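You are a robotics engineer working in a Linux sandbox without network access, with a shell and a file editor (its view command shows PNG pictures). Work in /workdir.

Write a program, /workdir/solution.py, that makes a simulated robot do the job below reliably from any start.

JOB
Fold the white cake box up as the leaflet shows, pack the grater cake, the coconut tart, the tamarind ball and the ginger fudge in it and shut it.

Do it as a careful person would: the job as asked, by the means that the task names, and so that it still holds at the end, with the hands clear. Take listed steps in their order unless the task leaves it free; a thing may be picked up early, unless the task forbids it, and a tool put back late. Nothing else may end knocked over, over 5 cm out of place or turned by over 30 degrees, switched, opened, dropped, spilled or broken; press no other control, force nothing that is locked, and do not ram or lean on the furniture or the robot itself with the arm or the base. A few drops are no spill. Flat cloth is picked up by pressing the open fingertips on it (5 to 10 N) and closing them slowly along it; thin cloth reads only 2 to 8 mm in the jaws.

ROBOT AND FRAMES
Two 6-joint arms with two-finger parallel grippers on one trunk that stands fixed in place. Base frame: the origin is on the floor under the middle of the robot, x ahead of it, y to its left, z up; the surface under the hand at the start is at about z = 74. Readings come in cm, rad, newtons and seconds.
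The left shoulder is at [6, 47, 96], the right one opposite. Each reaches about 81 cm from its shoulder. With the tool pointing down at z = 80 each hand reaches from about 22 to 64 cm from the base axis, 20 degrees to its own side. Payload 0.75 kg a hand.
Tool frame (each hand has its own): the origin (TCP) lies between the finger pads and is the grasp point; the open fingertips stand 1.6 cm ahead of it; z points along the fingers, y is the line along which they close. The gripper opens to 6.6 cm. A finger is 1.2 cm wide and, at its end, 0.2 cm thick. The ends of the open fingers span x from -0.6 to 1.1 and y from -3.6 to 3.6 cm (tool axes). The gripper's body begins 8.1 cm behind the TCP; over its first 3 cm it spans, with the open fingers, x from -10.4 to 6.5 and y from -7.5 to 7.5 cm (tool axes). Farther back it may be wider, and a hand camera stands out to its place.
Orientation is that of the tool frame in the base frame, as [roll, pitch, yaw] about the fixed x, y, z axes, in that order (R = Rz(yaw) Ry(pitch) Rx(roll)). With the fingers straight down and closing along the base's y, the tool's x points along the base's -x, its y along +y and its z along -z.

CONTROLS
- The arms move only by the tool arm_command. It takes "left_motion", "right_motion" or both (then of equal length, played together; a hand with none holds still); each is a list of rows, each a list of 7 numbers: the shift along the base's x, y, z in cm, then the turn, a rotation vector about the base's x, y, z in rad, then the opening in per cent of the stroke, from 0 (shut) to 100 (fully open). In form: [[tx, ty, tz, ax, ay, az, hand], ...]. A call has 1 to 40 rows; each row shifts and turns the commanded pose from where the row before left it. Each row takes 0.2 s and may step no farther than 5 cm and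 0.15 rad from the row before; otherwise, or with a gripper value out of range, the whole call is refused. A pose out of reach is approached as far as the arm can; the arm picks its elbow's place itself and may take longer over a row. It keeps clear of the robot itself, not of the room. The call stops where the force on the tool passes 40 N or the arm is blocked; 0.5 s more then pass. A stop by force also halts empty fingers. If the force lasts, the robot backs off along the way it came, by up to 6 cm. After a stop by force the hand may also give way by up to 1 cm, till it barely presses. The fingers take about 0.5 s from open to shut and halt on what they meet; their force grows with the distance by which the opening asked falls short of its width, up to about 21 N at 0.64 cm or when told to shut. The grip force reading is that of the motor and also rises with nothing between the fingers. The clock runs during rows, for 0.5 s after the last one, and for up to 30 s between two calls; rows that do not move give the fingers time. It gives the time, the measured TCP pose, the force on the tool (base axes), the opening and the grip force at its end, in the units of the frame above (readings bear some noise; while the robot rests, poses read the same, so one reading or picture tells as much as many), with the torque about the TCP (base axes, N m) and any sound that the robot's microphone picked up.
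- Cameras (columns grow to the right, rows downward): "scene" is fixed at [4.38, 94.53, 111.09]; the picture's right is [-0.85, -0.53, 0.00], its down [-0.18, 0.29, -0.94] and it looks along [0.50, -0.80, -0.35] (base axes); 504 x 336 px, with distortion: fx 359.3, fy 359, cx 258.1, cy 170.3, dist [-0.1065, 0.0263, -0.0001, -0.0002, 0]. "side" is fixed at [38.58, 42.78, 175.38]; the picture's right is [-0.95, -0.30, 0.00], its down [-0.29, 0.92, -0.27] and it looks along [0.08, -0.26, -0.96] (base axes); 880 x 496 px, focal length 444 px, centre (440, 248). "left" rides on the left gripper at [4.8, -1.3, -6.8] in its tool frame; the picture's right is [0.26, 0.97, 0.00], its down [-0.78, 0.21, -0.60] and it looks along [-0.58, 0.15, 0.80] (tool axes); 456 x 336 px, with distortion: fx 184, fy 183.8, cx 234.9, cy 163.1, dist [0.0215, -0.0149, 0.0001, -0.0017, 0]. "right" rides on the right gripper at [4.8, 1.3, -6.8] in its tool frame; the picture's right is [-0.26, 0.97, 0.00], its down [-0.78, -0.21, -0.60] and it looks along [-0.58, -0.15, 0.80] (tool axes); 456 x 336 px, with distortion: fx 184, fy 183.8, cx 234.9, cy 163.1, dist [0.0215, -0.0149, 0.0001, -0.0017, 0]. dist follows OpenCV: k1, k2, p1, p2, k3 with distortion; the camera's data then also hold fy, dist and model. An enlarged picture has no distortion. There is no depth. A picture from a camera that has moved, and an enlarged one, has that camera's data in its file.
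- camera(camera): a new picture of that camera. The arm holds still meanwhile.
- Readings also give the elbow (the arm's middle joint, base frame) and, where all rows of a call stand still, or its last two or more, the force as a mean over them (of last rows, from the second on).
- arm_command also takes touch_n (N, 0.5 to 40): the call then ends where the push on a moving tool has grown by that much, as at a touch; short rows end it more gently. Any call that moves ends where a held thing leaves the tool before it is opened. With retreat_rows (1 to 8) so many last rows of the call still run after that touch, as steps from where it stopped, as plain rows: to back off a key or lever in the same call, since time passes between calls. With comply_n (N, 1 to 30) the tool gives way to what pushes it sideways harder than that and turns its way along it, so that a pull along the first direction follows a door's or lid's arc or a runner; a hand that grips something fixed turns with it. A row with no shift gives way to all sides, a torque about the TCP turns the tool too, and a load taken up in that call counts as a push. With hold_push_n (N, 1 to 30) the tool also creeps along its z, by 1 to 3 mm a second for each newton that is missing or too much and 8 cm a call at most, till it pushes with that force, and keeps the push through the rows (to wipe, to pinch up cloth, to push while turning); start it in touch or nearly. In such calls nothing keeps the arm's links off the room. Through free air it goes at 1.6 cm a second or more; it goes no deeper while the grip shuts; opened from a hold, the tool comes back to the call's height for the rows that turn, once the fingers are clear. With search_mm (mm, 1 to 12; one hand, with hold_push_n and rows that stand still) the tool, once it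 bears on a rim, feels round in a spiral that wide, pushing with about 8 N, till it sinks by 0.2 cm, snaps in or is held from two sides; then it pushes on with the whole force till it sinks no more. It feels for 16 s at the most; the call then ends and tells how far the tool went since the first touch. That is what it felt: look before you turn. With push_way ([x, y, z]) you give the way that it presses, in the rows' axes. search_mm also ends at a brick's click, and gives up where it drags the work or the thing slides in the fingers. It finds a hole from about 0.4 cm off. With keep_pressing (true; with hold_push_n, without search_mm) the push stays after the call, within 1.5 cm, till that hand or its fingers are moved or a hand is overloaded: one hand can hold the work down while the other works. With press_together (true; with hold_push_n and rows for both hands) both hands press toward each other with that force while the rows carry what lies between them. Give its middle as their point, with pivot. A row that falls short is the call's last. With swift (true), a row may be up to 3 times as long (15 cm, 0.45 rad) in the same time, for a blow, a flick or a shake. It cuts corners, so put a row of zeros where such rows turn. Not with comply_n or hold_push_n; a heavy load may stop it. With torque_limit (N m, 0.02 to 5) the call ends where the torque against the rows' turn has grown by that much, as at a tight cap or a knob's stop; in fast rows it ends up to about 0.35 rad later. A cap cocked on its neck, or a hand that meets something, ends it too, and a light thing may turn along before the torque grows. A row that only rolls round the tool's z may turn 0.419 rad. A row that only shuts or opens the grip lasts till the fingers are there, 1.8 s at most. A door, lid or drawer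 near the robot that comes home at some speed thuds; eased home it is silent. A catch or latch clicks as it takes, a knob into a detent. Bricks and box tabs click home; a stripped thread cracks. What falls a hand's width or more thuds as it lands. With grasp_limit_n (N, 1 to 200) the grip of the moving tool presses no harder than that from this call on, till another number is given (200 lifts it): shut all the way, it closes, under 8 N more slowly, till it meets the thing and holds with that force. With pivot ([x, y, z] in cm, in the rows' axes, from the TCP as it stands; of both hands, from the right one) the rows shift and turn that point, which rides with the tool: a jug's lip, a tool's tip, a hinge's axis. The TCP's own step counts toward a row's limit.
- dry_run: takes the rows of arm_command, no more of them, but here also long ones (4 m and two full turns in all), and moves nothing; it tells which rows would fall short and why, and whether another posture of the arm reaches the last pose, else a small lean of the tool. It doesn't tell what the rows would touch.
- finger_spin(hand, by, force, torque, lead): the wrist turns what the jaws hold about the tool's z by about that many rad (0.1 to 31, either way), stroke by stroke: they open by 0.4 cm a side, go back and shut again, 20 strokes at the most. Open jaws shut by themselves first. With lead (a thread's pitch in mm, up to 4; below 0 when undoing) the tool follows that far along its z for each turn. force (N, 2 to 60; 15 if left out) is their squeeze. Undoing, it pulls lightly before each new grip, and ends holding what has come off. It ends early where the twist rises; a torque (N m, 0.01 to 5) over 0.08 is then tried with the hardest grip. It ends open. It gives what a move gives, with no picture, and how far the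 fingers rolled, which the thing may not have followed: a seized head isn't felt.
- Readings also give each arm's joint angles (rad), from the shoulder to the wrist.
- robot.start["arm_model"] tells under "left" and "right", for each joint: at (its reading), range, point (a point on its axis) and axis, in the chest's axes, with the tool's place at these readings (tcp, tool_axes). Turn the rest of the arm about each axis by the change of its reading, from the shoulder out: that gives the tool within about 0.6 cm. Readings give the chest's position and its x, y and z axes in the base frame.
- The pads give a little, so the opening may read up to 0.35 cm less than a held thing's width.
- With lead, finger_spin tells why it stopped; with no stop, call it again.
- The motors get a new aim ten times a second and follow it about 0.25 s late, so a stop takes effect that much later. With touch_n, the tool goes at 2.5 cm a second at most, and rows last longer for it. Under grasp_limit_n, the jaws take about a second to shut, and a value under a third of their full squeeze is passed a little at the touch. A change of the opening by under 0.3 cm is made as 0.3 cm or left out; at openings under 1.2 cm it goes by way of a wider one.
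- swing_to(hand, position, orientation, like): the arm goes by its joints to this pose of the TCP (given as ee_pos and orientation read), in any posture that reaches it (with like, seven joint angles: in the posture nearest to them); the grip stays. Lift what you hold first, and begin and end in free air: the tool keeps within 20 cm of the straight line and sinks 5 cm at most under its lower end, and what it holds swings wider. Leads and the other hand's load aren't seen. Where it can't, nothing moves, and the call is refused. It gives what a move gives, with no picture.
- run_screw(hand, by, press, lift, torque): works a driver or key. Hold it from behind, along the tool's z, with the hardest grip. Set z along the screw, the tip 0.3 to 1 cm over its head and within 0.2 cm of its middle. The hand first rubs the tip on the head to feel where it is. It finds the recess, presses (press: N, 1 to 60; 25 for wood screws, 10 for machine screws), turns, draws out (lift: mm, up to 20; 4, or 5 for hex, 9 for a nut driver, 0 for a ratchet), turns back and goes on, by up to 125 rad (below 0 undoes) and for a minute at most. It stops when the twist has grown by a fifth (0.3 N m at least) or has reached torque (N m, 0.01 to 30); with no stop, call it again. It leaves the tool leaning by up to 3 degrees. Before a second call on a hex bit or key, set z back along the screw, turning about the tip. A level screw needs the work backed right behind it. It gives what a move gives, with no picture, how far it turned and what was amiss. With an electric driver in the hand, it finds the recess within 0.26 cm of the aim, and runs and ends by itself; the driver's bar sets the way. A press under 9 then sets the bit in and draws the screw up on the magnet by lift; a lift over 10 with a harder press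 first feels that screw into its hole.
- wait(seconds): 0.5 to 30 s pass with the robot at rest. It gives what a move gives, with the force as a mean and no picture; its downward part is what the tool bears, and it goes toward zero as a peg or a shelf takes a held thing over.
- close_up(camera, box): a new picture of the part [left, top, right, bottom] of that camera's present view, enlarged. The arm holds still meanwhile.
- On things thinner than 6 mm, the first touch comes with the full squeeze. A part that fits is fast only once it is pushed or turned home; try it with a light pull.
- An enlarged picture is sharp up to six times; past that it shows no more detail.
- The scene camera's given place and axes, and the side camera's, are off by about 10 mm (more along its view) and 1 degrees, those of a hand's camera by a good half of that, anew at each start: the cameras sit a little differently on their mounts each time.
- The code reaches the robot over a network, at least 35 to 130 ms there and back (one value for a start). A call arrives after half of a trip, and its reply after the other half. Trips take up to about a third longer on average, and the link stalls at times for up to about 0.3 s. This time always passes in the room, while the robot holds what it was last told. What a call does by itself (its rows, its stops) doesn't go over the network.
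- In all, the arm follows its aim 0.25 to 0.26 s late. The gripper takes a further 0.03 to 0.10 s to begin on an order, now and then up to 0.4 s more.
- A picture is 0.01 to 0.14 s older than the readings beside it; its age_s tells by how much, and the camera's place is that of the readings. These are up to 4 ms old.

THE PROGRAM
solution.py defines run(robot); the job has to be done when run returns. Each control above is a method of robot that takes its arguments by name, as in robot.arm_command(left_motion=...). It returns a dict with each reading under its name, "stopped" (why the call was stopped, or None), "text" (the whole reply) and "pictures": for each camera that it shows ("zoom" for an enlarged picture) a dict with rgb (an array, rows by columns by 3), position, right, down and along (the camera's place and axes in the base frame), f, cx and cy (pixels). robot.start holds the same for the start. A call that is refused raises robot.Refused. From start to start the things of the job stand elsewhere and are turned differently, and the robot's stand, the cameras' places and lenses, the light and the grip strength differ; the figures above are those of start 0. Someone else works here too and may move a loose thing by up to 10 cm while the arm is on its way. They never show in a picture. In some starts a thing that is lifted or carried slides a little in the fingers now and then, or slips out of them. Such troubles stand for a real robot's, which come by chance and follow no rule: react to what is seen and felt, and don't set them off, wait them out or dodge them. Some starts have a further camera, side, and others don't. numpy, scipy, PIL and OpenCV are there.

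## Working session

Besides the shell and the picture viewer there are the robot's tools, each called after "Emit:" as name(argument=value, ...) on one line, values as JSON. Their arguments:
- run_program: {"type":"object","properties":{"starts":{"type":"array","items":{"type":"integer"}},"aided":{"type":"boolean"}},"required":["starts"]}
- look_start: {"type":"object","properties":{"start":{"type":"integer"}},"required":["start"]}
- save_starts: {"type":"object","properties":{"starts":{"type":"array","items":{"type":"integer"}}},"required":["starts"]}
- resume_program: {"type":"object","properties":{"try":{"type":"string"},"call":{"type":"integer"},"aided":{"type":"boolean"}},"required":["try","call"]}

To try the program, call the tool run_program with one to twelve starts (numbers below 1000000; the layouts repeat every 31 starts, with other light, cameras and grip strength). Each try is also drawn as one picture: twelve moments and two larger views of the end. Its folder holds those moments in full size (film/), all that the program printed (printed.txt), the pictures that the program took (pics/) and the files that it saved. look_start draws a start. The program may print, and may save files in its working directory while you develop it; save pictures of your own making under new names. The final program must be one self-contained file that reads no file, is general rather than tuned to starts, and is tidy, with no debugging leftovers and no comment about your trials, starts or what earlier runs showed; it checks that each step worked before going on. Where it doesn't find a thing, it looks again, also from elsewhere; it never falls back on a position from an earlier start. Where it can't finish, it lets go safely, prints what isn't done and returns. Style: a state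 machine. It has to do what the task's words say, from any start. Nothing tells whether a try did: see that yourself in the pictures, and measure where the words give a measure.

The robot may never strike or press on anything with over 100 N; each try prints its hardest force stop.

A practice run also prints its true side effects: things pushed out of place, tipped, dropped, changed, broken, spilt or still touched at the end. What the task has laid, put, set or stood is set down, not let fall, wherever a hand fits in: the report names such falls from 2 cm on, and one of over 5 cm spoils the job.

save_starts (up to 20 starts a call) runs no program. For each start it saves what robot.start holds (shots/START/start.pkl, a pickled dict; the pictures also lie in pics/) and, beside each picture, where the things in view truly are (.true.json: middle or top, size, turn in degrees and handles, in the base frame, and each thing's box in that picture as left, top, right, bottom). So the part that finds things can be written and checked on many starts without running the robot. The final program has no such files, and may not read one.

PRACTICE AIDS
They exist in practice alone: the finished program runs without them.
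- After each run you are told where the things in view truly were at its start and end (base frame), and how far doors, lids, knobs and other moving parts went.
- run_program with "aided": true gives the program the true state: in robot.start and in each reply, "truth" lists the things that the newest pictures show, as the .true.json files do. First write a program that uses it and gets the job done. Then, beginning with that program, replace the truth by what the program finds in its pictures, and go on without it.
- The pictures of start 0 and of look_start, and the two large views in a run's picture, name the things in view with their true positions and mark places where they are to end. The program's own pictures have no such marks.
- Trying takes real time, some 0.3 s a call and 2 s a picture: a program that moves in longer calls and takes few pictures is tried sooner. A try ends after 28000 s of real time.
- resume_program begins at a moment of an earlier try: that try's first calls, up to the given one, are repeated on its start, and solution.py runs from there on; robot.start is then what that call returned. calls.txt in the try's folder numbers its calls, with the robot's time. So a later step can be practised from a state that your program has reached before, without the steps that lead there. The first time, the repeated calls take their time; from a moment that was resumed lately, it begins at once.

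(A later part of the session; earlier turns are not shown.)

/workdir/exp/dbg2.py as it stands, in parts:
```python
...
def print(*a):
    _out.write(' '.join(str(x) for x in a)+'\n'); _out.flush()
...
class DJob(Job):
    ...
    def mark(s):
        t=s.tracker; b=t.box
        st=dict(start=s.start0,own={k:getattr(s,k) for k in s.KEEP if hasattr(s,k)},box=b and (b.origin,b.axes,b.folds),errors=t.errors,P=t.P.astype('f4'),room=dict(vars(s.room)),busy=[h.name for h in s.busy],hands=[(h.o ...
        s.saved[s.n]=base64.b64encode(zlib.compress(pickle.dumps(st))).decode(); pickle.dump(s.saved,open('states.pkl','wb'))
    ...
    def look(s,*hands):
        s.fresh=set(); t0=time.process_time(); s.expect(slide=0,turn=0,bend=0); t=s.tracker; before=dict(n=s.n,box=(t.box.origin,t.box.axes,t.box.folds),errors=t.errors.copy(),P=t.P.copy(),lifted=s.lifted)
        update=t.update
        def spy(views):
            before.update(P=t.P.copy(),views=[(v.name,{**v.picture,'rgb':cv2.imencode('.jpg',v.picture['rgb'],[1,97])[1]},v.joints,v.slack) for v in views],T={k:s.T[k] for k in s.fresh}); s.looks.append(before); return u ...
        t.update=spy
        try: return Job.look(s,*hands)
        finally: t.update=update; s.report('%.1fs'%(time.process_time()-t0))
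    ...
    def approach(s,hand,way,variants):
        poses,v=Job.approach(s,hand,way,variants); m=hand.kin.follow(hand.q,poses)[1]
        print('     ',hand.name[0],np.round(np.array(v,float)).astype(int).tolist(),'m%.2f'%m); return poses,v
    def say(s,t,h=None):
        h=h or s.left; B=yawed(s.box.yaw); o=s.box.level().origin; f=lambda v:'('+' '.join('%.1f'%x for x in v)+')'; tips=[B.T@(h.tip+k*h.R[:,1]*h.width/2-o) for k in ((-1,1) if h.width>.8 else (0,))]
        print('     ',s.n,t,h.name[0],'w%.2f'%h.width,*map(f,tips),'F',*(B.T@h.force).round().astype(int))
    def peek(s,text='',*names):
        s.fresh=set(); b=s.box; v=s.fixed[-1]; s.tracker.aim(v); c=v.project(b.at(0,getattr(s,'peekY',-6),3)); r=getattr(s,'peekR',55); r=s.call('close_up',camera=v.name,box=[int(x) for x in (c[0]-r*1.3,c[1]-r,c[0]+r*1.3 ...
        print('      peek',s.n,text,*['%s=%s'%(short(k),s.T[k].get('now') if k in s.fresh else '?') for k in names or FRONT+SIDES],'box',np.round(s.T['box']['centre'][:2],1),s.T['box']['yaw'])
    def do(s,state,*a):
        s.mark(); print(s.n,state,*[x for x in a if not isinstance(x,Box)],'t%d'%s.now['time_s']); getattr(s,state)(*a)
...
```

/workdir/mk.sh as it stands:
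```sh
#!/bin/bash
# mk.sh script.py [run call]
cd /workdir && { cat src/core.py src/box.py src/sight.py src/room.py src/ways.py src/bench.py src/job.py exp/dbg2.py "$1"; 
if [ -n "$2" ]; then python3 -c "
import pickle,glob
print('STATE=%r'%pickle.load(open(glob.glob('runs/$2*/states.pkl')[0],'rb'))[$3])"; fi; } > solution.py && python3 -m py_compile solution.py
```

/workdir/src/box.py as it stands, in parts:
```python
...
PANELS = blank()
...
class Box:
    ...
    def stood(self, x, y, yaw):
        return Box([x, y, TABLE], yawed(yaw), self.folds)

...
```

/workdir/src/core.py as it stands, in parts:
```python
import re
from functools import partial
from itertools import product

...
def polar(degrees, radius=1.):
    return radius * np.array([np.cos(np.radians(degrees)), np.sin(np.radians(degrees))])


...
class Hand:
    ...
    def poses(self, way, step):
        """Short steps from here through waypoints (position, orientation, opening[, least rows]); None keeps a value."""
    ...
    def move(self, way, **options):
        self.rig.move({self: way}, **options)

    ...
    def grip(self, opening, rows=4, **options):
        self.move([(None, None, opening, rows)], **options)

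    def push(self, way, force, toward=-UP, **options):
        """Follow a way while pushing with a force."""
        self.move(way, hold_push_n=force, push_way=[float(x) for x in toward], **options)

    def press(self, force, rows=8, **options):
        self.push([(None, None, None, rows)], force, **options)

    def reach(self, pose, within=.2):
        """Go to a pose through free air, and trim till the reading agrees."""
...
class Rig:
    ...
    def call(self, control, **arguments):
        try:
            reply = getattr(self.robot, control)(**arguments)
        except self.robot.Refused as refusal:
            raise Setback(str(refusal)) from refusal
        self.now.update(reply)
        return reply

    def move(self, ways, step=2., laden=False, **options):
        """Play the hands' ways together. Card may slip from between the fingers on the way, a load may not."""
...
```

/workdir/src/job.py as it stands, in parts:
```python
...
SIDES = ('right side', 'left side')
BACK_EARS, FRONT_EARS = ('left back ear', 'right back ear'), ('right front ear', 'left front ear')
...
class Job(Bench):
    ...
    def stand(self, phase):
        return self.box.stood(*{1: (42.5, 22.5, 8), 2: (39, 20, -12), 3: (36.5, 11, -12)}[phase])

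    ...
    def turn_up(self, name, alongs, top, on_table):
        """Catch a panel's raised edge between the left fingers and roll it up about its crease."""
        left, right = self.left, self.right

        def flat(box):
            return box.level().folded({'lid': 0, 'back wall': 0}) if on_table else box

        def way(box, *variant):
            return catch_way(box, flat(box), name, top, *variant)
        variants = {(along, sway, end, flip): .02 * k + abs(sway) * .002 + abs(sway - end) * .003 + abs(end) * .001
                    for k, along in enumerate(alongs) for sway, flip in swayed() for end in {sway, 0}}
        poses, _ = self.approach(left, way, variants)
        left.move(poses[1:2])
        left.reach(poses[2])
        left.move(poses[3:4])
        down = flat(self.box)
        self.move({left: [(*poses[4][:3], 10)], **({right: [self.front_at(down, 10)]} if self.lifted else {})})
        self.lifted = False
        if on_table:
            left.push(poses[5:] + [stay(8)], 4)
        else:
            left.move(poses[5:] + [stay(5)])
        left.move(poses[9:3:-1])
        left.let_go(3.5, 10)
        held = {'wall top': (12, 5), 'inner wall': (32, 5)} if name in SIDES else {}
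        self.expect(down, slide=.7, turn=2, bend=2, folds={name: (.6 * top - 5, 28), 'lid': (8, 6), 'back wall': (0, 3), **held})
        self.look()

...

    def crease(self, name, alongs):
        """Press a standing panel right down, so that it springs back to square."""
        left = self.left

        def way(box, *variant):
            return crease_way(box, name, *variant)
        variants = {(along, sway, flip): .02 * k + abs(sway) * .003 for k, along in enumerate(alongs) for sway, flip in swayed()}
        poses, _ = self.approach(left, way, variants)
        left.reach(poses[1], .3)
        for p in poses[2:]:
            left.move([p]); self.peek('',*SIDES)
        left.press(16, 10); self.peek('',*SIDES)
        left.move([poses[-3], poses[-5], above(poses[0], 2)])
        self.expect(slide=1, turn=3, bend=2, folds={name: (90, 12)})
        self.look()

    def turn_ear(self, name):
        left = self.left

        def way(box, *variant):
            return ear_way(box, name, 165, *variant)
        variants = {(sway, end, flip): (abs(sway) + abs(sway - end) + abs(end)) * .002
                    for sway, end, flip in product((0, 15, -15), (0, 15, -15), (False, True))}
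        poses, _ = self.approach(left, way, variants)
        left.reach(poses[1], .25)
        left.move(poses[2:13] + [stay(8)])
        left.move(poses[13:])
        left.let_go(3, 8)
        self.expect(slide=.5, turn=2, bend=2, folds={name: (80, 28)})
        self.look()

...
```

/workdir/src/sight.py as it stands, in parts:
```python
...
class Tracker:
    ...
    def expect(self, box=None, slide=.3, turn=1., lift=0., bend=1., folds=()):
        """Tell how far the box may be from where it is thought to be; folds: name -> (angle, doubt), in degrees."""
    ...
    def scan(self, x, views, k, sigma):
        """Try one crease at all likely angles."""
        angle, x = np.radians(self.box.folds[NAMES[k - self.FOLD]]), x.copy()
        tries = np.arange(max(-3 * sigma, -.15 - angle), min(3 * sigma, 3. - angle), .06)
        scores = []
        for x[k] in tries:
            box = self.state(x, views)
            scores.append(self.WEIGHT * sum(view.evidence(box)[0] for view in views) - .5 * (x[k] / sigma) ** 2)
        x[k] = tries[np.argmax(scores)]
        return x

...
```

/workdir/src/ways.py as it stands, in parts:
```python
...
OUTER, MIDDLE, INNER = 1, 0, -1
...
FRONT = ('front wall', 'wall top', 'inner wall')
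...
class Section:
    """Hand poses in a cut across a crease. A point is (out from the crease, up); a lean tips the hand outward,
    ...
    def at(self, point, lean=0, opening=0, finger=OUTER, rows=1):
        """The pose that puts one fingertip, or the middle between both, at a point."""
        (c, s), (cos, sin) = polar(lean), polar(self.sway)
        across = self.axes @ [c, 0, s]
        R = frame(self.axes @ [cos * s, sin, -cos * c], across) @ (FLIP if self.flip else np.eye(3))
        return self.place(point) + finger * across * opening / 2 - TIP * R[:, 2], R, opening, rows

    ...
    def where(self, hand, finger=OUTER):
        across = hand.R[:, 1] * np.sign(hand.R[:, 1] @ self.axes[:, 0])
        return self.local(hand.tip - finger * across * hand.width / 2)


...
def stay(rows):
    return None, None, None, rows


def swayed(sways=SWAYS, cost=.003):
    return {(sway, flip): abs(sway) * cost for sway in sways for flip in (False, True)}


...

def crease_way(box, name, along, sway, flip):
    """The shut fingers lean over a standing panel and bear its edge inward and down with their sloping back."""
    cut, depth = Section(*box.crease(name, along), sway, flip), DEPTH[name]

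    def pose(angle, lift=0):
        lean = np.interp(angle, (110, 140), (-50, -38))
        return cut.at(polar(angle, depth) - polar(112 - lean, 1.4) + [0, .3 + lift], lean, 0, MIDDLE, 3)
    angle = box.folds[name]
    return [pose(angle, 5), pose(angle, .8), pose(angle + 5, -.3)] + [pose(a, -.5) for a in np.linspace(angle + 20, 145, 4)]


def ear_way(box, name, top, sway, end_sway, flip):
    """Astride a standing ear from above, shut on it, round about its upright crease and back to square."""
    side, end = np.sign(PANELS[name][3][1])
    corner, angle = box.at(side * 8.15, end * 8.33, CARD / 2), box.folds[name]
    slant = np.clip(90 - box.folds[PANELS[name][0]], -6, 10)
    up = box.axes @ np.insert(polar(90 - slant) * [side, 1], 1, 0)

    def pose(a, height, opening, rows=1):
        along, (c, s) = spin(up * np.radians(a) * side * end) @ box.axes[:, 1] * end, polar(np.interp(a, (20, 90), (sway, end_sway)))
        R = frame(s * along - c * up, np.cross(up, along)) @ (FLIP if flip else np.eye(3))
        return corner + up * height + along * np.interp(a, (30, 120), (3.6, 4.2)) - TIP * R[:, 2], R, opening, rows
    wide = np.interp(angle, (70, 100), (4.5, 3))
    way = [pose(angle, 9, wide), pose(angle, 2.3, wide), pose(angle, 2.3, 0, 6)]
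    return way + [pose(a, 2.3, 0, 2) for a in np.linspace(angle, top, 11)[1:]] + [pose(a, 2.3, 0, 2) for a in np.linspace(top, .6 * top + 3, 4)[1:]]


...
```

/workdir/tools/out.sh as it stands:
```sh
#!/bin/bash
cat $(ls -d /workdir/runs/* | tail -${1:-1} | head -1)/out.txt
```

```bash
cd /workdir; tools/out.sh | cut -c1-170
```

```text
   209 0.91 0.3s (43.2 22.0 9) d[-0.5 -0.3 -0. ] -1 top=12/11 inner=32/36 lid=13/? Lside=76/76 Rside=75/76
      l [-2, 0, 0] m0.29
      peek 214 down Rside=137.5 Lside=75.7 box [43.7 22.3] 10.0
      214  l w0.00 (5.7 -2.1 3.0) F -6 8 11
      215 t255 l w0.00 (6.1 -2.4 2.3) F -10 9 22
      peek 216 down Rside=143.7 Lside=75.7 Rfear=-13.8 box [43.7 22.3] 10.0
      217 t257 l w0.00 (6.1 -2.5 1.9) F -12 11 25
      peek 218 down Rside=147.8 Lside=75.7 Rfear=-25.0 box [43.7 22.3] 10.0
      219 t260 l w0.00 (6.1 -2.5 1.7) F -12 9 26
      peek 220 down Rside=150.5 Lside=75.7 Rfear=-33.9 box [43.7 22.3] 10.0
      221 t262 l w0.00 (6.4 -2.6 1.2) F -6 7 23
      peek 222 down Rside=153.9 Lside=75.7 Rfear=-47.6 box [43.8 22.3] 9.0
  ! 223 left  n: row 7 (row 7: joint 6 at its end (1 is at the shoulder); short by 0.9 cm and 0.0 rad)
      peek 224 after Rside=89.8 Lside=75.6 Rfear=-20.9 box [42.8 22.5] 12.0
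   228 0.82 1.2s (42.3 22.2 12) d[-0.5 -0.3 -0.1] -0 Rside=89/90 Rfear=-5/-21 Rbear=4/-21
   233 0.80 0.7s (42.3 22.2 12) d[-0.5 -0.3 -0. ] -0 Rfear=-4/-21 Rbear=4/?
      l [-2, 0, 0] m0.30
      peek 237 down Rside=89.8 Lside=139.3 box [42.8 22.5] 12.0
      237  l w0.00 (-5.4 -2.0 2.9) F 5 -2 8
      238 t281 l w0.00 (-5.3 -2.7 2.1) F -10 10 27
      peek 239 down Rside=89.8 Lside=147.7 Lfear=-22.9 box [42.9 22.4] 12.0
      240 t283 l w0.00 (-5.1 -2.7 1.8) F -11 13 31
      peek 241 down Rside=89.8 Lside=152.4 Lfear=-40.5 box [42.9 22.4] 12.0
      peek 243 after Rside=89.7 Lside=145.0 Lfear=-28.3 box [38.5 23.2] 24.0
   247 0.23 2.8s (42.3 22.2 12) d[ 3.9 -1.  -6. ] -12 fwall=2/-10 inner=32/59 Lside=88/145 Lfear=-30/-27 Lbear=-30/-27 Rfear=-4/-21 Rbear=4/-21
EXC 247  in script
    j.expect(slide=1,turn=3,folds={name:(88,8),name[:-4]+'front ear':(-30,20),name[:-4]+'back ear':(-30,20)}); j.look()
                                                                                                               ~~~~~~^^
  File "solution.py", line 1394, in look
    try: return Job.look(s,*hands)
                ~~~~~~~~^^^^^^^^^^
  File "solution.py", line 1010, in look
    raise Setback('the box is not where it was')
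<run_path>.Setback: the box is not where it was

END 247
```

```bash
cd /workdir; ls runs/145_start0/pics | tail -12; cat tools/pk.py | head -30
```

```text
276_zoom.json
276_zoom.png
278_zoom.json
278_zoom.png
279_zoom.json
279_zoom.png
280_zoom.json
280_zoom.png
281_left.json
281_left.png
282_right.json
282_right.png
import sys,glob,cv2,numpy as np,os
run=sorted(glob.glob('/workdir/runs/*'))[-1] if sys.argv[1]=='last' else glob.glob('/workdir/runs/%s_*'%sys.argv[1])[0]
pat=sys.argv[2]; cols=int(sys.argv[3]); w=int(sys.argv[4]); fs=sorted(glob.glob(run+'/pics/*%s*.png'%pat))
fs=eval('fs[%s]'%sys.argv[5]) if len(sys.argv)>5 else fs
ims=[]
for f in fs:
    i=cv2.imread(f); i=cv2.resize(i,(w,int(w*.75)),interpolation=cv2.INTER_AREA); cv2.putText(i,os.path.basename(f)[:-4],(3,14),0,.45,(0,0,255),1); ims.append(i)
ims+=[ims[0]*0]*(-len(ims)%cols)
cv2.imwrite('/workdir/view/a.png',np.vstack([np.hstack(ims[i:i+cols]) for i in range(0,len(ims),cols)]))
```

```bash
cd /workdir; python3 tools/pk.py last '' 3 440 -6:
```

```text
(no output)
```

View /workdir/view/a.png

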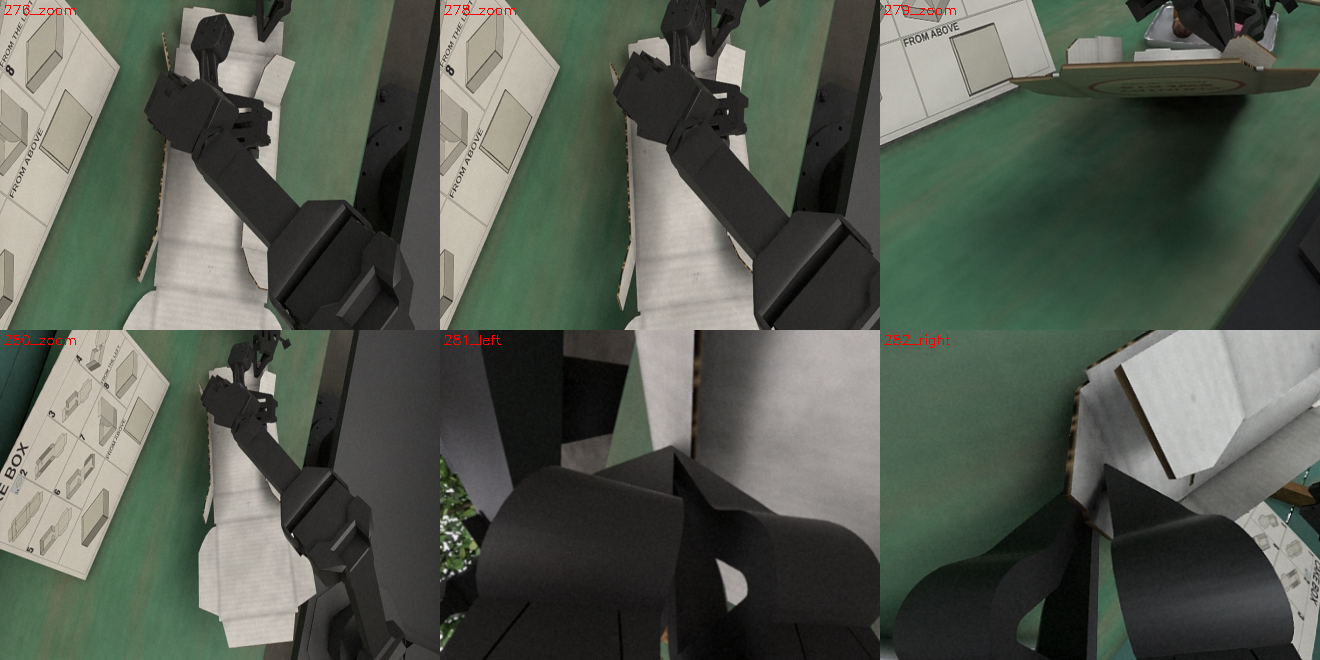

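```bash
cd /workdir; python3 - <<'E'
s=open('src/job.py').read()
s=s.replace("""            left.push(poses[5:] + [stay(8)], 4)
""","""            left.push(poses[5:], 4)
            self.crease(name, poses)
""")
a=s.index("    def crease(self"); b=s.index("    def turn_ear")
s=s[:a]+s[b:]
s=s.replace("        left.move(poses[9:3:-1])\n","        left.move(poses[9:4:-1])\n")
open('src/job.py','w').write(s)
E
cat > exp/s5.py <<'E'
def crease(j,name,poses):
    left=j.left; j.peekY=0; j.peekR=80; j.say(''); j.peek('down',name)
    if name=='left side': left.grip(.9)
    for k in range(6):
        left.press(22,8,keep_pressing=True); j.say('t%.0f'%j.now['time_s']); j.peek('down',name,name[:-4]+'front ear')
        if j.T[name]['now']>148.5: break
    left.press(4,8); j.say('eased'); j.peek('',name)
DJob.crease=crease
def script(j):
    for name in SIDES: j.do('raise_side',name)
E
./mk.sh exp/s5.py 116 159
```

```text
(no output)
```

Emit:
resume_program(try="116_start0", call=159, aided=true)

```text
start 0: the program ran to its end; ended at 267 s after 75 calls; force stops 0; side effects: sweet box inner is still touched; picture: runs/146_start0/film.png
truly, at the start (base frame, cm): white cake box middle [41.0, 19.8, 74.1], turned 17.0 degrees; grater cake middle [45.0, -8.2, 75.5], turned -69.0 degrees; white cake box inside top [41.0, 19.9, 74.3], turned 17.0 degrees; coconut tart middle [47.3, -15.9, 75.4], turned -73.0 degrees; tamarind ball middle [53.0, -5.7, 75.7], turned -73.0 degrees; ginger fudge middle [55.4, -13.4, 75.4], turned 7.0 degrees; white cake box left side middle [30.9, 16.7, 74.1], turned to 0.0 degrees (shut 90.0, open 0.0); white cake box left front ear middle [34.1, 5.9, 74.1], turned to -0.0 degrees (shut 90.0, open 0.0); white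 cake box front wall middle [44.2, 9.1, 74.1], turned to -0.0 degrees (shut 90.0, open 0.0); white cake box wall top middle [45.0, 6.4, 74.1], turned to -0.0 degrees (shut 90.0, open 0.0); white cake box left back ear middle [27.7, 27.3, 74.1], turned to 0.0 degrees (shut 90.0, open 0.0); cooling tray middle [50.2, -10.8, 74.6], turned -73.0 degrees; white cake box inner wall middle [45.8, 3.8, 74.1], turned to 0.0 degrees (shut 90.0, open 0.0); white cake box back wall middle [37.9, 30.4, 74.1], turned to -0.0 degrees (shut 90.0, open 0.0); white cake box right side middle [51.2, 22.8, 74.1], turned to 0.0 degrees (shut 90.0, open 0.0); white cake box right front ear middle [54.4, 12.0, 74.1], turned to -0.0 degrees (shut 90.0, open 0.0)
truly, at the end (base frame, cm): white cake box middle [43.4, 22.4, 74.2], turned 10.0 degrees; grater cake middle [45.0, -8.2, 75.5], turned -69.0 degrees; white cake box inside top [43.4, 22.6, 74.3], turned 10.0 degrees; coconut tart middle [47.3, -15.9, 75.4], turned -73.0 degrees; tamarind ball middle [53.0, -5.7, 75.7], turned -73.0 degrees; ginger fudge middle [55.4, -13.4, 75.4], turned 7.0 degrees; white cake box inner wall middle [46.1, 6.8, 76.1], turned to 36.8 degrees (shut 90.0, open 0.0); white cake box wall top middle [45.8, 8.7, 74.3], turned to 9.8 degrees (shut 90.0, open 0.0); white cake box left front ear middle [36.5, 9.9, 76.6], turned to -12.5 degrees (shut 90.0, open 0.0); white cake box front wall middle [45.3, 11.5, 74.2], turned to 0.4 degrees (shut 90.0, open 0.0); white cake box left side middle [35.2, 21.0, 76.6], turned to 87.0 degrees (shut 90.0, open 0.0); white cake box right front ear middle [54.1, 12.9, 76.6], turned to -12.3 degrees (shut 90.0, open 0.0); white cake box left back ear middle [32.8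, 31.8, 76.6], turned to -12.6 degrees (shut 90.0, open 0.0); cooling tray middle [50.2, -10.8, 74.6], turned -73.0 degrees; white cake box right side middle [51.6, 23.8, 76.6], turned to 86.7 degrees (shut 90.0, open 0.0); white cake box back wall middle [41.5, 33.4, 74.1], turned to -0.0 degrees (shut 90.0, open 0.0)
truly, parts that move: white cake box left side turns from 90 (shut) to 0 (open) degrees: 0 at the start, 0 to 145.9 on the way, 87 at the end; white cake box left front ear turns from 90 (shut) to 0 (open) degrees: -0 at the start, -27.2 to 0.4 on the way, -12.5 at the end; white cake box front wall turns from 90 (shut) to 0 (open) degrees: -0 at the start, -0 to 7 on the way, 0.4 at the end; white cake box wall top turns from 90 (shut) to 0 (open) degrees: -0 at the start, -0 to 14.8 on the way, 9.8 at the end; white cake box left back ear turns from 90 (shut) to 0 (open) degrees: 0 at the start, -27.2 to 1.1 on the way, -12.6 at the end; white cake box inner wall turns from 90 (shut) to 0 (open) degrees: 0 at the start, 0 to 36.8 on the way, 36.8 at the end; white cake box back wall turns from 90 (shut) to 0 (open) degrees: -0 at the start, -0 to 2.9 on the way, -0 at the end; white cake box right side turns from 90 (shut) to 0 (open) degrees: 0 at the start, 0 to 146.4 on the way, 86.7 at the end
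```

```bash
cd /workdir; tools/out.sh | cut -c1-170
```

```text
159 raise_side right side t182
   164 0.97 0.3s (43.1 22.5 10) d[-0.5 -0.3  0. ] -0 fwall=8/7 top=6/7 inner=20/19 lid=16/16
   169 0.95 0.2s (43.1 22.5 10) d[-0.5 -0.4 -0. ] -0
      l [-2, 10, 10, 1] m0.16
      175  l w0.27 (6.0 -2.8 2.0) F 4 -8 6
      peek 176 down Rside=139.0 box [43.8 22.1] 10.0
      177 t205 l w0.20 (6.1 -3.0 1.7) F -14 8 28
      peek 178 down Rside=144.2 Rfear=-16.0 box [44. 22.] 10.0
      179 t207 l w0.20 (6.1 -3.0 1.6) F -15 8 29
      peek 180 down Rside=146.0 Rfear=-21.3 box [44.1 21.9] 10.0
      181 t210 l w0.20 (6.2 -3.1 1.7) F -12 7 27
      peek 182 down Rside=145.6 Rfear=-26.1 box [44.1 21.9] 9.0
      183 t212 l w0.20 (6.2 -3.1 1.7) F -14 7 28
      peek 184 down Rside=145.6 Rfear=-26.3 box [44.1 21.9] 9.0
      185 t214 l w0.20 (6.2 -3.1 1.7) F -12 9 29
      peek 186 down Rside=145.6 Rfear=-26.5 box [44.1 21.9] 9.0
      187 t216 l w0.20 (6.2 -3.1 1.7) F -11 7 27
      peek 188 down Rside=145.6 Rfear=-26.5 box [44.2 21.9] 9.0
      189 eased l w0.20 (6.1 -3.1 1.6) F -3 -3 15
      peek 190  Rside=146.4 box [44.1 21.9] 9.0
   196 0.90 1.7s (42.6 21.8 12) d[-0.4 -0.4  0.1] -0 fwall=4/1 inner=31/34 Rside=78/87 Rfear=-1/-12 Rbear=-2/-12
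196 raise_side left side t223
   201 0.95 0.3s (42.7 22.9 11) d[-0.5 -0.4  0. ] -0 inner=21/23
   206 0.95 0.2s (42.8 22.9 11) d[-0.5 -0.3 -0. ] -0
      l [-2, 0, 0, 0] m0.15
      212  l w0.24 (-5.8 -2.4 2.3) F -13 9 8
      peek 213 down Lside=138.5 box [43.3 22.3] 11.0
      215 t248 l w1.39 (-6.2 -2.5 1.7) (-5.4 -2.5 0.5) F -14 13 24
      peek 216 down Lside=143.3 Lfear=-12.8 box [43.4 22.3] 11.0
      217 t250 l w1.29 (-6.1 -2.6 1.6) (-5.4 -2.5 0.6) F -10 10 25
      peek 218 down Lside=145.0 Lfear=-24.2 box [43.4 22.3] 11.0
      219 t252 l w1.29 (-6.1 -2.6 1.6) (-5.3 -2.6 0.6) F -13 10 26
      peek 220 down Lside=145.4 Lfear=-25.5 box [43.4 22.2] 11.0
      221 t255 l w1.29 (-6.1 -2.6 1.6) (-5.3 -2.6 0.6) F -16 13 27
      peek 222 down Lside=145.6 Lfear=-26.3 box [43.4 22.2] 11.0
      223 t257 l w1.29 (-6.1 -2.6 1.6) (-5.3 -2.6 0.5) F -8 7 25
      peek 224 down Lside=145.8 Lfear=-26.8 box [43.4 22.2] 11.0
      225 t259 l w1.29 (-6.1 -2.6 1.6) (-5.3 -2.6 0.5) F -10 9 26
      peek 226 down Lside=145.9 Lfear=-27.2 box [43.4 22.2] 11.0
      227 eased l w1.16 (-6.2 -2.6 1.6) (-5.5 -2.6 0.7) F 3 -4 11
      peek 228  Lside=144.6 box [43.5 22.2] 11.0
   234 0.88 1.6s (42.9 22.1 10) d[-0.5 -0.3 -0. ] -0 inner=31/37 Lside=87/87 Lfear=0/-12 Lbear=-0/-13
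END 234
```

```bash
cd /workdir; python3 - <<'E'
s=open('src/job.py').read()
s=s.replace("""            self.crease(name, poses)
""","""            self.crease(20, 12)
""")
s=s.replace("""    def turn_ear(self""","""    def crease(self, force, seconds):
        \"\"\"Bear down on what the left hand has folded over, so that it will spring back less.\"\"\"
        with suppress(Setback):
            self.left.press(force, 25, keep_pressing=True)
            self.call('wait', seconds=seconds)
            self.left.press(3, 8)

    def turn_ear(self""")
s=s.replace("""        held = {'wall top': (12, 5), 'inner wall': (32, 5)} if name in SIDES else {}
        self.expect(down, slide=.7, turn=2, bend=2, folds={name: (.6 * top - 5, 28), 'lid': (8, 6), 'back wall': (0, 3), **held})
""","""        ears = {ear: (-12, 5) for ear in PANELS if PANELS[ear][0] == name}
        held = {'wall top': (12, 5), 'inner wall': (32, 5), **ears} if name in SIDES else {}
        self.expect(down, slide=.7, turn=2, bend=2, folds={name: (.6 * top, 28), 'lid': (8, 6), 'back wall': (0, 3), **held})
""")
open('src/job.py','w').write(s)
s=open('src/core.py').read()
s=s.replace("import re\n","import re\nfrom contextlib import suppress\n")
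open('src/core.py','w').write(s)
s=open('src/sight.py').read()
s=s.replace("-.15 - angle","-.4 - angle")
open('src/sight.py','w').write(s)
s=open('src/ways.py').read()
a=s.index("def crease_way"); b=s.index("def ear_way")
open('exp/crease_back.py','w').write(s[a:b])
s=s[:a]+s[b:]
open('src/ways.py','w').write(s)
E
cat > exp/s4.py <<'E'
def script(j):
    left=j.left; j.peekY=-7; j.peekR=45
    if j.n<310:
        for name in SIDES: j.do('raise_side',name)
        for e in BACK_EARS: j.do('turn_ear',e)
        j.do('soften_back'); j.do('release_front'); j.do('carry',j.stand(2))
        for e in FRONT_EARS: j.do('turn_front_ear',e)
        j.do('lift_front'); j.mark()
    poses,v=j.approach(left,roll_way,swayed((0,-10,10,-20,20)))
    left.reach(poses[1],.3); left.move(poses[2:5]); left.push(poses[5:],4); j.busy={left}
    j.verbose='l'; j.say(''); pk=lambda t='':(j.peek(t,*FRONT,*SIDES,'left front ear'),j.mark()); pk('rolled')
    cut=Section(*j.box.crease('front wall'),*v)
    H=cut.where(left,MIDDLE)-polar(154,2.8); print(H)
    F1=lambda th,lean,w,rows: cut.at(H+polar(th,2.8)+[0,.4],lean,w,OUTER,rows)
    left.move([F1(163,-50,1.2,3),F1(170,-30,3,3),F1(176,-10,4.2,3),F1(180,14,4.2,3),F1(180,14,0,4),F1(180,0,0,2)]); pk('level')
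    j.expect(j.box.stood(*j.box.at(0,1.5)[:2],j.box.yaw),slide=1,turn=3,folds={'front wall':(87,5),'wall top':(48,12),'inner wall':(45,12)}); j.look(); j.mark()
    cut=Section(*j.box.crease('front wall'),*v); o=cut.where(left,INNER)[0]; print(o)
    left.move([cut.at((o,z),l,w,INNER,3) for z,l,w in ((5.6,-32,0),(5.6,-32,5.5),(5.5,-15,5.5),(5.5,8,5.5))]); pk('astride')
    for z,l,w in ((4.4,8,3.6),(3.9,5,2.9),(3.3,0,2.4),(2.8,0,1.8)):
        left.move([cut.at((.2,z),l,w,OUTER,4)]); pk()
E
./mk.sh exp/s4.py 116 159
```

```text
(no output)
```

Emit:
resume_program(try="116_start0", call=159, aided=true)

```text
start 0: the program ran to its end; ended at 517 s after 221 calls; force stops 0; side effects: sweet box front is still touched; sweet box inner is still touched; picture: runs/147_start0/film.png
truly, at the start (base frame, cm): white cake box middle [41.0, 19.8, 74.1], turned 17.0 degrees; grater cake middle [45.0, -8.2, 75.5], turned -69.0 degrees; white cake box inside top [41.0, 19.9, 74.3], turned 17.0 degrees; coconut tart middle [47.3, -15.9, 75.4], turned -73.0 degrees; tamarind ball middle [53.0, -5.7, 75.7], turned -73.0 degrees; ginger fudge middle [55.4, -13.4, 75.4], turned 7.0 degrees; white cake box left side middle [30.9, 16.7, 74.1], turned to 0.0 degrees (shut 90.0, open 0.0); white cake box left front ear middle [34.1, 5.9, 74.1], turned to -0.0 degrees (shut 90.0, open 0.0); white cake box front wall middle [44.2, 9.1, 74.1], turned to -0.0 degrees (shut 90.0, open 0.0); white cake box wall top middle [45.0, 6.4, 74.1], turned to -0.0 degrees (shut 90.0, open 0.0); white cake box left back ear middle [27.7, 27.3, 74.1], turned to 0.0 degrees (shut 90.0, open 0.0); cooling tray middle [50.2, -10.8, 74.6], turned -73.0 degrees; white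 cake box inner wall middle [45.8, 3.8, 74.1], turned to 0.0 degrees (shut 90.0, open 0.0); white cake box back wall middle [37.9, 30.4, 74.1], turned to -0.0 degrees (shut 90.0, open 0.0); white cake box right side middle [51.2, 22.8, 74.1], turned to 0.0 degrees (shut 90.0, open 0.0); white cake box right front ear middle [54.4, 12.0, 74.1], turned to -0.0 degrees (shut 90.0, open 0.0)
truly, at the end (base frame, cm): white cake box middle [39.4, 23.4, 74.1], turned -9.0 degrees; grater cake middle [45.0, -8.2, 75.5], turned -69.0 degrees; white cake box inside top [39.4, 23.6, 74.3], turned -9.0 degrees; coconut tart middle [47.3, -15.9, 75.4], turned -73.0 degrees; tamarind ball middle [53.0, -5.7, 75.7], turned -73.0 degrees; ginger fudge middle [55.4, -13.4, 75.4], turned 7.0 degrees; white cake box wall top middle [38.1, 15.0, 79.3], turned to 46.4 degrees (shut 90.0, open 0.0); white cake box inner wall middle [38.3, 16.3, 77.3], turned to 108.8 degrees (shut 90.0, open 0.0); white cake box front wall middle [38.0, 14.8, 76.6], turned to 89.1 degrees (shut 90.0, open 0.0); white cake box right front ear middle [43.4, 14.3, 76.8], turned to 89.5 degrees (shut 90.0, open 0.0); white cake box left front ear middle [32.8, 16.0, 76.8], turned to 89.5 degrees (shut 90.0, open 0.0); white cake box right side middle [47.6, 22.1, 76.6], turned to 86.1 degrees (shut 90.0, open 0.0); white cake box left side middle [31.2, 24.7, 76.6], turned to 86.1 degrees (shut 90.0, open 0.0); white cake box right back ear middle [46.3, 31.0, 76.8], turned to 84.9 degrees (shut 90.0, open 0.0); white cake box left back ear middle [35.3, 32.8, 76.8], turned to 84.1 degrees (shut 90.0, open 0.0); white cake box back wall middle [41.2, 34.4, 74.5], turned to 8.5 degrees (shut 90.0, open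 0.0)
truly, parts that move: white cake box left side turns from 90 (shut) to 0 (open) degrees: 0 at the start, 0 to 147.5 on the way, 86.1 at the end; white cake box left front ear turns from 90 (shut) to 0 (open) degrees: -0 at the start, -27 to 151.7 on the way, 89.5 at the end; white cake box front wall turns from 90 (shut) to 0 (open) degrees: -0 at the start, -2.9 to 91.8 on the way, 89.1 at the end; white cake box wall top turns from 90 (shut) to 0 (open) degrees: -0 at the start, -6.8 to 46.4 on the way, 46.4 at the end; white cake box left back ear turns from 90 (shut) to 0 (open) degrees: 0 at the start, -27.5 to 152.4 on the way, 84.1 at the end; white cake box inner wall turns from 90 (shut) to 0 (open) degrees: 0 at the start, -3.9 to 108.8 on the way, 108.8 at the end; white cake box back wall turns from 90 (shut) to 0 (open) degrees: -0 at the start, -1.5 to 56.2 on the way, 8.5 at the end; white cake box right side turns from 90 (shut) to 0 (open) degrees: 0 at the start, 0 to 146.5 on the way, 86.1 at the end
```

```bash
cd /workdir; tools/out.sh | cut -c1-170
```

```text
159 raise_side right side t182
   164 0.97 0.2s (43.1 22.5 10) d[-0.5 -0.3  0. ] -0 fwall=8/7 top=6/8 inner=20/19 lid=16/16
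   169 0.95 0.3s (43.1 22.5 10) d[-0.5 -0.4 -0. ] -0
      l [-2, 10, 10, 1] m0.16
   184 0.94 1.7s (42.8 21.9 11) d[-0.5 -0.3 -0. ] -0 fwall=5/2 inner=30/34 lid=12/? Rside=87/87 Rfear=-12/-13 Rbear=-12/-13
184 raise_side left side t227
   189 0.95 0.2s (42.9 22.9 11) d[-0.5 -0.3  0. ] -0 inner=22/23 lid=16/?
   194 0.96 0.2s (43.0 22.9 11) d[-0.4 -0.4 -0. ] -0
      l [-2, 0, 0, 0] m0.15
   209 0.95 1.7s (43.0 22.0 10) d[-0.5 -0.3 -0. ] -0 inner=32/36 lid=12/? Lside=88/88 Lfear=-12/-12 Lbear=-13/-13
209 turn_ear left back ear t273
   214 0.94 0.2s (43.0 22.0 10) d[-0.5 -0.3 -0. ] -0
      l [0, 0, 0] m0.41
   225 0.93 1.4s (43.2 21.9 10) d[-0.4 -0.3 -0. ] 0 Lbear=84/85
225 turn_ear right back ear t300
   230 0.92 0.2s (43.1 21.9 10) d[-0.5 -0.3 -0. ] -0
      l [0, 0, 1] m0.51
   241 0.92 1.6s (42.9 21.9 11) d[-0.5 -0.3 -0. ] 0 Rbear=87/86
241 soften_back t324
   246 0.88 0.3s (42.9 21.9 11) d[-0.5 -0.3 -0. ] 0 Rside=83/?
      l [-79, 20, 0] m0.39
   256 0.90 0.9s (42.8 21.9 9) d[-0.4 -0.3  0.1] 0 top=13/12 inner=30/31 bwall=6/5
256 release_front t344
   261 0.93 0.7s (42.7 22.4 9) d[-0.5 -0.3  0.1] -0 top=4/? inner=4/?
261 carry t351
   265 0.93 0.4s (42.7 22.4 9) d[-0.5 -0.3  0.1] -0
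      l [3, 0, 0] m0.41
   274 0.90 0.4s (38.8 20.0 -13) d[-0.5 -0.2  0. ] -1
274 turn_front_ear right front ear t370
   280 0.91 0.6s (38.8 20.0 -13) d[-0.5 -0.2  0.1] -1 inner=4/12
      r [63, 30, 1] m0.25
   289 0.88 0.2s (39.1 20.4 -13) d[-0.5 -0.4 -0.1] -1 inner=4/12 bwall=9/?
      l [15, 0, 1] m0.27
   300 0.88 1.3s (38.6 21.2 -10) d[-0.4 -0.3 -0.1] -1 Rfear=87/85
302 turn_front_ear left front ear t413
   308 0.89 0.2s (38.4 20.9 -10) d[-0.4 -0.2 -0. ] -1 inner=4/12
      r [75, 36, 0] m0.26
   317 0.85 0.3s (38.5 21.3 -9) d[-0.5 -0.3 -0.1] -0 inner=4/12
      l [15, 0, 0] m0.18
   327 0.87 1.6s (38.5 21.8 -9) d[-0.4 -0.3 -0.1] 0 Lfear=86/85
329 lift_front t453
   334 0.86 0.2s (38.3 21.6 -10) d[-0.5 -0.2 -0. ] -1 inner=5/12
      l [-32, 10, 1] m0.30
   344 0.85 0.3s (38.6 21.4 -10) d[-0.5 -0.2  0.1] -1 top=8/1 inner=4/12
      r [0, 0] m0.17
   355 0.88 1.2s (38.6 21.5 -10) d[-0.4 -0.2  0.1] 0 fwall=50/47 inner=3/?
   359 0.85 0.7s (38.6 21.5 -10) d[-0.4 -0.2  0. ] 0 inner=2/12
      l [0, 0] m0.31
      364  l w0.20 (-0.0 -4.6 7.1) F -9 1 7
      peek 365 rolled fwall=90.6 top=22.7 inner=41.2 Rside=83.5 Lside=84.1 Lfear=91.6 box [39.1 22.6] -10.0
[-1.5   5.82]
      366  l w0.00 (0.6 -4.1 6.2) F 9 -7 0
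      peek 367 level fwall=77.8 top=39.0 inner=55.5 Rside=83.5 Lside=84.0 Lfear=87.6 box [39.6 23.5] -9.0
   370 0.92 1.0s (39.1 23.2 -9) d[-0.5 -0.3  0.1] -0 fwall=81/78 top=38/39 inner=53/56
-2.725134938110857
      371  l w5.51 (0.2 -11.2 4.7) (0.2 -5.7 5.5) F -9 8 4
      peek 372 astride fwall=78.0 top=41.0 inner=64.1 Rside=83.5 Lside=84.1 Lfear=87.7 box [39.4 23.5] -9.0
      373  l w3.64 (0.1 -9.1 4.7) (0.1 -5.5 5.2) F 8 -8 0
      peek 374  fwall=87.7 top=38.2 inner=64.2 Rside=84.0 Lside=84.1 Lfear=89.2 box [39.3 23.4] -9.0
      375  l w2.96 (0.1 -8.8 4.2) (0.1 -5.9 4.5) F 11 -8 2
      peek 376  fwall=89.6 top=43.0 inner=75.3 Rside=84.0 Lside=84.1 Lfear=92.1 box [39.3 23.5] -9.0
      377  l w2.48 (0.1 -9.0 3.9) (0.0 -6.5 3.9) F 5 -4 8
      peek 378  fwall=88.2 top=41.3 inner=95.3 Rside=84.6 Lside=84.6 Lfear=89.3 box [39.3 23.5] -9.0
      379  l w2.04 (0.3 -9.0 2.9) (0.3 -6.9 2.9) F -7 7 16
      peek 380  fwall=89.0 top=46.3 inner=108.7 Rside=86.1 Lside=86.1 Lfear=89.5 box [39.4 23.4] -9.0
END 380
```

```bash
cd /workdir; cat > tools/hist.py <<'E'
import pickle,sys,glob
L=pickle.load(open(glob.glob('/workdir/runs/%s_*/looks.pkl'%sys.argv[1])[0],'rb'))
names=sys.argv[2:]
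for l in L: print(l['n'],*[l.get('T',{}).get(k,{}).get('now','?') for k in names],end=' | ')
E
python3 tools/hist.py 147 'right side' 'left side'; echo; sed -n '185p;210p;226p;242p;262p;275p;300p;330p;356p' runs/147*/calls.txt | cut -c1-40
```

```text
160 ? ? | 165 0.1 0.2 | 180 87.4 0.8 | 185 87.3 0.8 | 190 87.3 0.8 | 205 87.0 88.0 | 210 ? 87.9 | 221 87.0 85.0 | 226 86.9 ? | 237 84.0 85.0 | 242 ? ? | 252 ? ? | 258 84.0 84.9 | 262 84.0 84.9 | 271 83.9 84.7 | 276 ? 84.7 | 285 83.9 84.7 | 296 84.2 84.7 | 304 84.2 ? | 313 84.2 84.7 | 323 84.2 85.1 | 330 84.2 85.0 | 340 84.2 85.0 | 352 83.5 84.2 | 356 83.5 84.2 | 367 83.5 84.0 | 
185 231.9 s arm_command
210 281.7 s arm_command
226 306.0 s arm_command
242 329.9 s arm_command
262 359.3 s arm_command
275 372.9 s arm_command
300 408.1 s camera
330 455.6 s arm_command
356 491.0 s arm_command
```

```bash
cd /workdir; cat > exp/s6.py <<'E'
def script(j):
    left=j.left; j.peekY=-7; j.peekR=45
    j.verbose='l'; pk=lambda t='':(j.peek(t,*FRONT,*SIDES,'left front ear'),j.mark())
    cut=Section(*j.box.crease('front wall'),0,False)
    o=cut.where(left,OUTER); print(o)
    def to(z,l,w,rows=4,out=.2):
        left.move([cut.at((out,z),l,w,OUTER,rows)]); pk('%s %s %s'%(z,l,w))
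    def shut(z,l,rows=4):
        p=cut.at((.2,z),l,1.0,OUTER,rows); left.move([(p[0],p[1],0,rows)]); pk('shut %s %s'%(z,l))
    to(2.9,0,3.0); to(1.8,10,3.0); shut(1.8,10,6); shut(1.8,0); shut(1.8,-10); shut(1.8,-20)
E
./mk.sh exp/s6.py 147 380
```

```text
(no output)
```

Emit:
resume_program(try="147_start0", call=380, aided=true)

```text
start 0: the program ran to its end; ended at 527 s after 12 calls; force stops 0; side effects: sweet box front is still touched; sweet box inner is still touched; picture: runs/148_start0/film.png
truly, at the start (base frame, cm): white cake box middle [41.0, 19.8, 74.1], turned 17.0 degrees; grater cake middle [45.0, -8.2, 75.5], turned -69.0 degrees; white cake box inside top [41.0, 19.9, 74.3], turned 17.0 degrees; coconut tart middle [47.3, -15.9, 75.4], turned -73.0 degrees; tamarind ball middle [53.0, -5.7, 75.7], turned -73.0 degrees; ginger fudge middle [55.4, -13.4, 75.4], turned 7.0 degrees; white cake box left side middle [30.9, 16.7, 74.1], turned to 0.0 degrees (shut 90.0, open 0.0); white cake box left front ear middle [34.1, 5.9, 74.1], turned to -0.0 degrees (shut 90.0, open 0.0); white cake box front wall middle [44.2, 9.1, 74.1], turned to -0.0 degrees (shut 90.0, open 0.0); white cake box wall top middle [45.0, 6.4, 74.1], turned to -0.0 degrees (shut 90.0, open 0.0); white cake box left back ear middle [27.7, 27.3, 74.1], turned to 0.0 degrees (shut 90.0, open 0.0); cooling tray middle [50.2, -10.8, 74.6], turned -73.0 degrees; white cake box inner wall middle [45.8, 3.8, 74.1], turned to 0.0 degrees (shut 90.0, open 0.0); white cake box back wall middle [37.9, 30.4, 74.1], turned to -0.0 degrees (shut 90.0, open 0.0); white cake box right side middle [51.2, 22.8, 74.1], turned to 0.0 degrees (shut 90.0, open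 0.0); white cake box right front ear middle [54.4, 12.0, 74.1], turned to -0.0 degrees (shut 90.0, open 0.0)
truly, at the end (base frame, cm): white cake box middle [39.4, 23.5, 74.4], turned -8.0 degrees; grater cake middle [45.0, -8.2, 75.5], turned -69.0 degrees; white cake box inside top [39.4, 23.7, 74.5], turned -8.0 degrees; coconut tart middle [47.3, -15.9, 75.4], turned -73.0 degrees; tamarind ball middle [53.0, -5.7, 75.7], turned -73.0 degrees; ginger fudge middle [55.4, -13.4, 75.4], turned 7.0 degrees; white cake box inner wall middle [38.2, 15.6, 77.4], turned to 118.8 degrees (shut 90.0, open 0.0); white cake box front wall middle [38.1, 15.0, 77.1], turned to 90.5 degrees (shut 90.0, open 0.0); white cake box wall top middle [38.2, 15.4, 79.7], turned to 60.7 degrees (shut 90.0, open 0.0); white cake box right front ear middle [43.4, 14.6, 77.2], turned to 90.0 degrees (shut 90.0, open 0.0); white cake box left front ear middle [32.9, 16.1, 77.2], turned to 90.0 degrees (shut 90.0, open 0.0); white cake box right side middle [47.5, 22.4, 76.9], turned to 87.9 degrees (shut 90.0, open 0.0); white cake box left side middle [31.2, 24.8, 76.9], turned to 87.9 degrees (shut 90.0, open 0.0); white cake box right back ear middle [46.1, 31.2, 76.7], turned to 84.8 degrees (shut 90.0, open 0.0); white cake box left back ear middle [35.2, 32.9, 76.7], turned to 84.0 degrees (shut 90.0, open 0.0); white cake box back wall middle [41.0, 34.5, 74.4], turned to 7.7 degrees (shut 90.0, open 0.0)
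truly, parts that move: white cake box left side turns from 90 (shut) to 0 (open) degrees: 0 at the start, 0 to 147.5 on the way, 87.9 at the end; white cake box left front ear turns from 90 (shut) to 0 (open) degrees: -0 at the start, -27 to 151.7 on the way, 90 at the end; white cake box front wall turns from 90 (shut) to 0 (open) degrees: -0 at the start, -2.9 to 91.8 on the way, 90.5 at the end; white cake box wall top turns from 90 (shut) to 0 (open) degrees: -0 at the start, -6.8 to 60.7 on the way, 60.7 at the end; white cake box left back ear turns from 90 (shut) to 0 (open) degrees: 0 at the start, -27.5 to 152.4 on the way, 84 at the end; white cake box inner wall turns from 90 (shut) to 0 (open) degrees: 0 at the start, -3.9 to 121.2 on the way, 118.8 at the end; white cake box back wall turns from 90 (shut) to 0 (open) degrees: -0 at the start, -1.5 to 56.2 on the way, 7.7 at the end; white cake box right side turns from 90 (shut) to 0 (open) degrees: 0 at the start, 0 to 146.5 on the way, 87.9 at the end
```

```bash
cd /workdir; tools/out.sh | cut -c1-170
```

```text
[0.33 2.85]
      381  l w3.06 (-0.7 -8.8 1.9) (-0.7 -5.8 1.9) F 11 -8 2
      peek 382 2.9 0 3.0 fwall=88.7 top=40.9 inner=107.6 Rside=86.4 Lside=86.4 Lfear=89.5 box [38.8 23.7] -10.0
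      383  l w3.09 (-0.0 -8.7 1.7) (-0.1 -5.6 2.2) F -10 9 2
      peek 384 1.8 10 3.0 fwall=88.4 top=39.2 inner=106.8 Rside=86.4 Lside=86.4 Lfear=89.4 box [39.2 23.7] -8.0
      385  l w0.85 (-0.1 -8.8 1.7) (-0.1 -8.0 1.9) F -9 9 1
      peek 386 shut 1.8 10 fwall=90.6 top=58.2 inner=121.0 Rside=87.6 Lside=87.6 Lfear=90.0 box [39.2 23.6] -9.0
      387  l w0.85 (-0.0 -8.6 1.8) (-0.0 -7.8 1.8) F 10 -8 -5
      peek 388 shut 1.8 0 fwall=90.5 top=59.8 inner=119.6 Rside=87.8 Lside=87.8 Lfear=90.0 box [39.3 23.6] -9.0
      389  l w0.99 (0.1 -8.9 2.1) (0.1 -7.9 2.0) F 9 -6 0
      peek 390 shut 1.8 -10 fwall=90.5 top=60.5 inner=119.0 Rside=87.8 Lside=87.8 Lfear=90.0 box [39.3 23.5] -9.0
      391  l w1.67 (0.1 -9.5 2.3) (0.1 -7.9 1.7) F 5 -4 3
      peek 392 shut 1.8 -20 fwall=90.5 top=60.7 inner=118.8 Rside=87.9 Lside=87.9 Lfear=90.0 box [39.4 23.5] -8.0
END 392
```

```bash
cd /workdir; cat > exp/s6.py <<'E'
def script(j):
    left=j.left; j.peekY=-7; j.peekR=45
    j.verbose='l'; pk=lambda t='':(j.peek(t,*FRONT,*SIDES,'left front ear'),j.mark())
    cut=Section(*j.box.crease('front wall'),0,False)
    def shut(z,l,f,rows=6):
        p=cut.at((.2,z),l,1.0,OUTER,rows); left.push([(np.r_[p[0][:2],left.p[2]],p[1],0,rows)],f); pk('shut %s %s'%(z,l))
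    shut(1.8,0,12); shut(1.8,-8,12); shut(1.8,-16,12); shut(1.8,-24,15)
E
./mk.sh exp/s6.py 148 388
```

```text
(no output)
```

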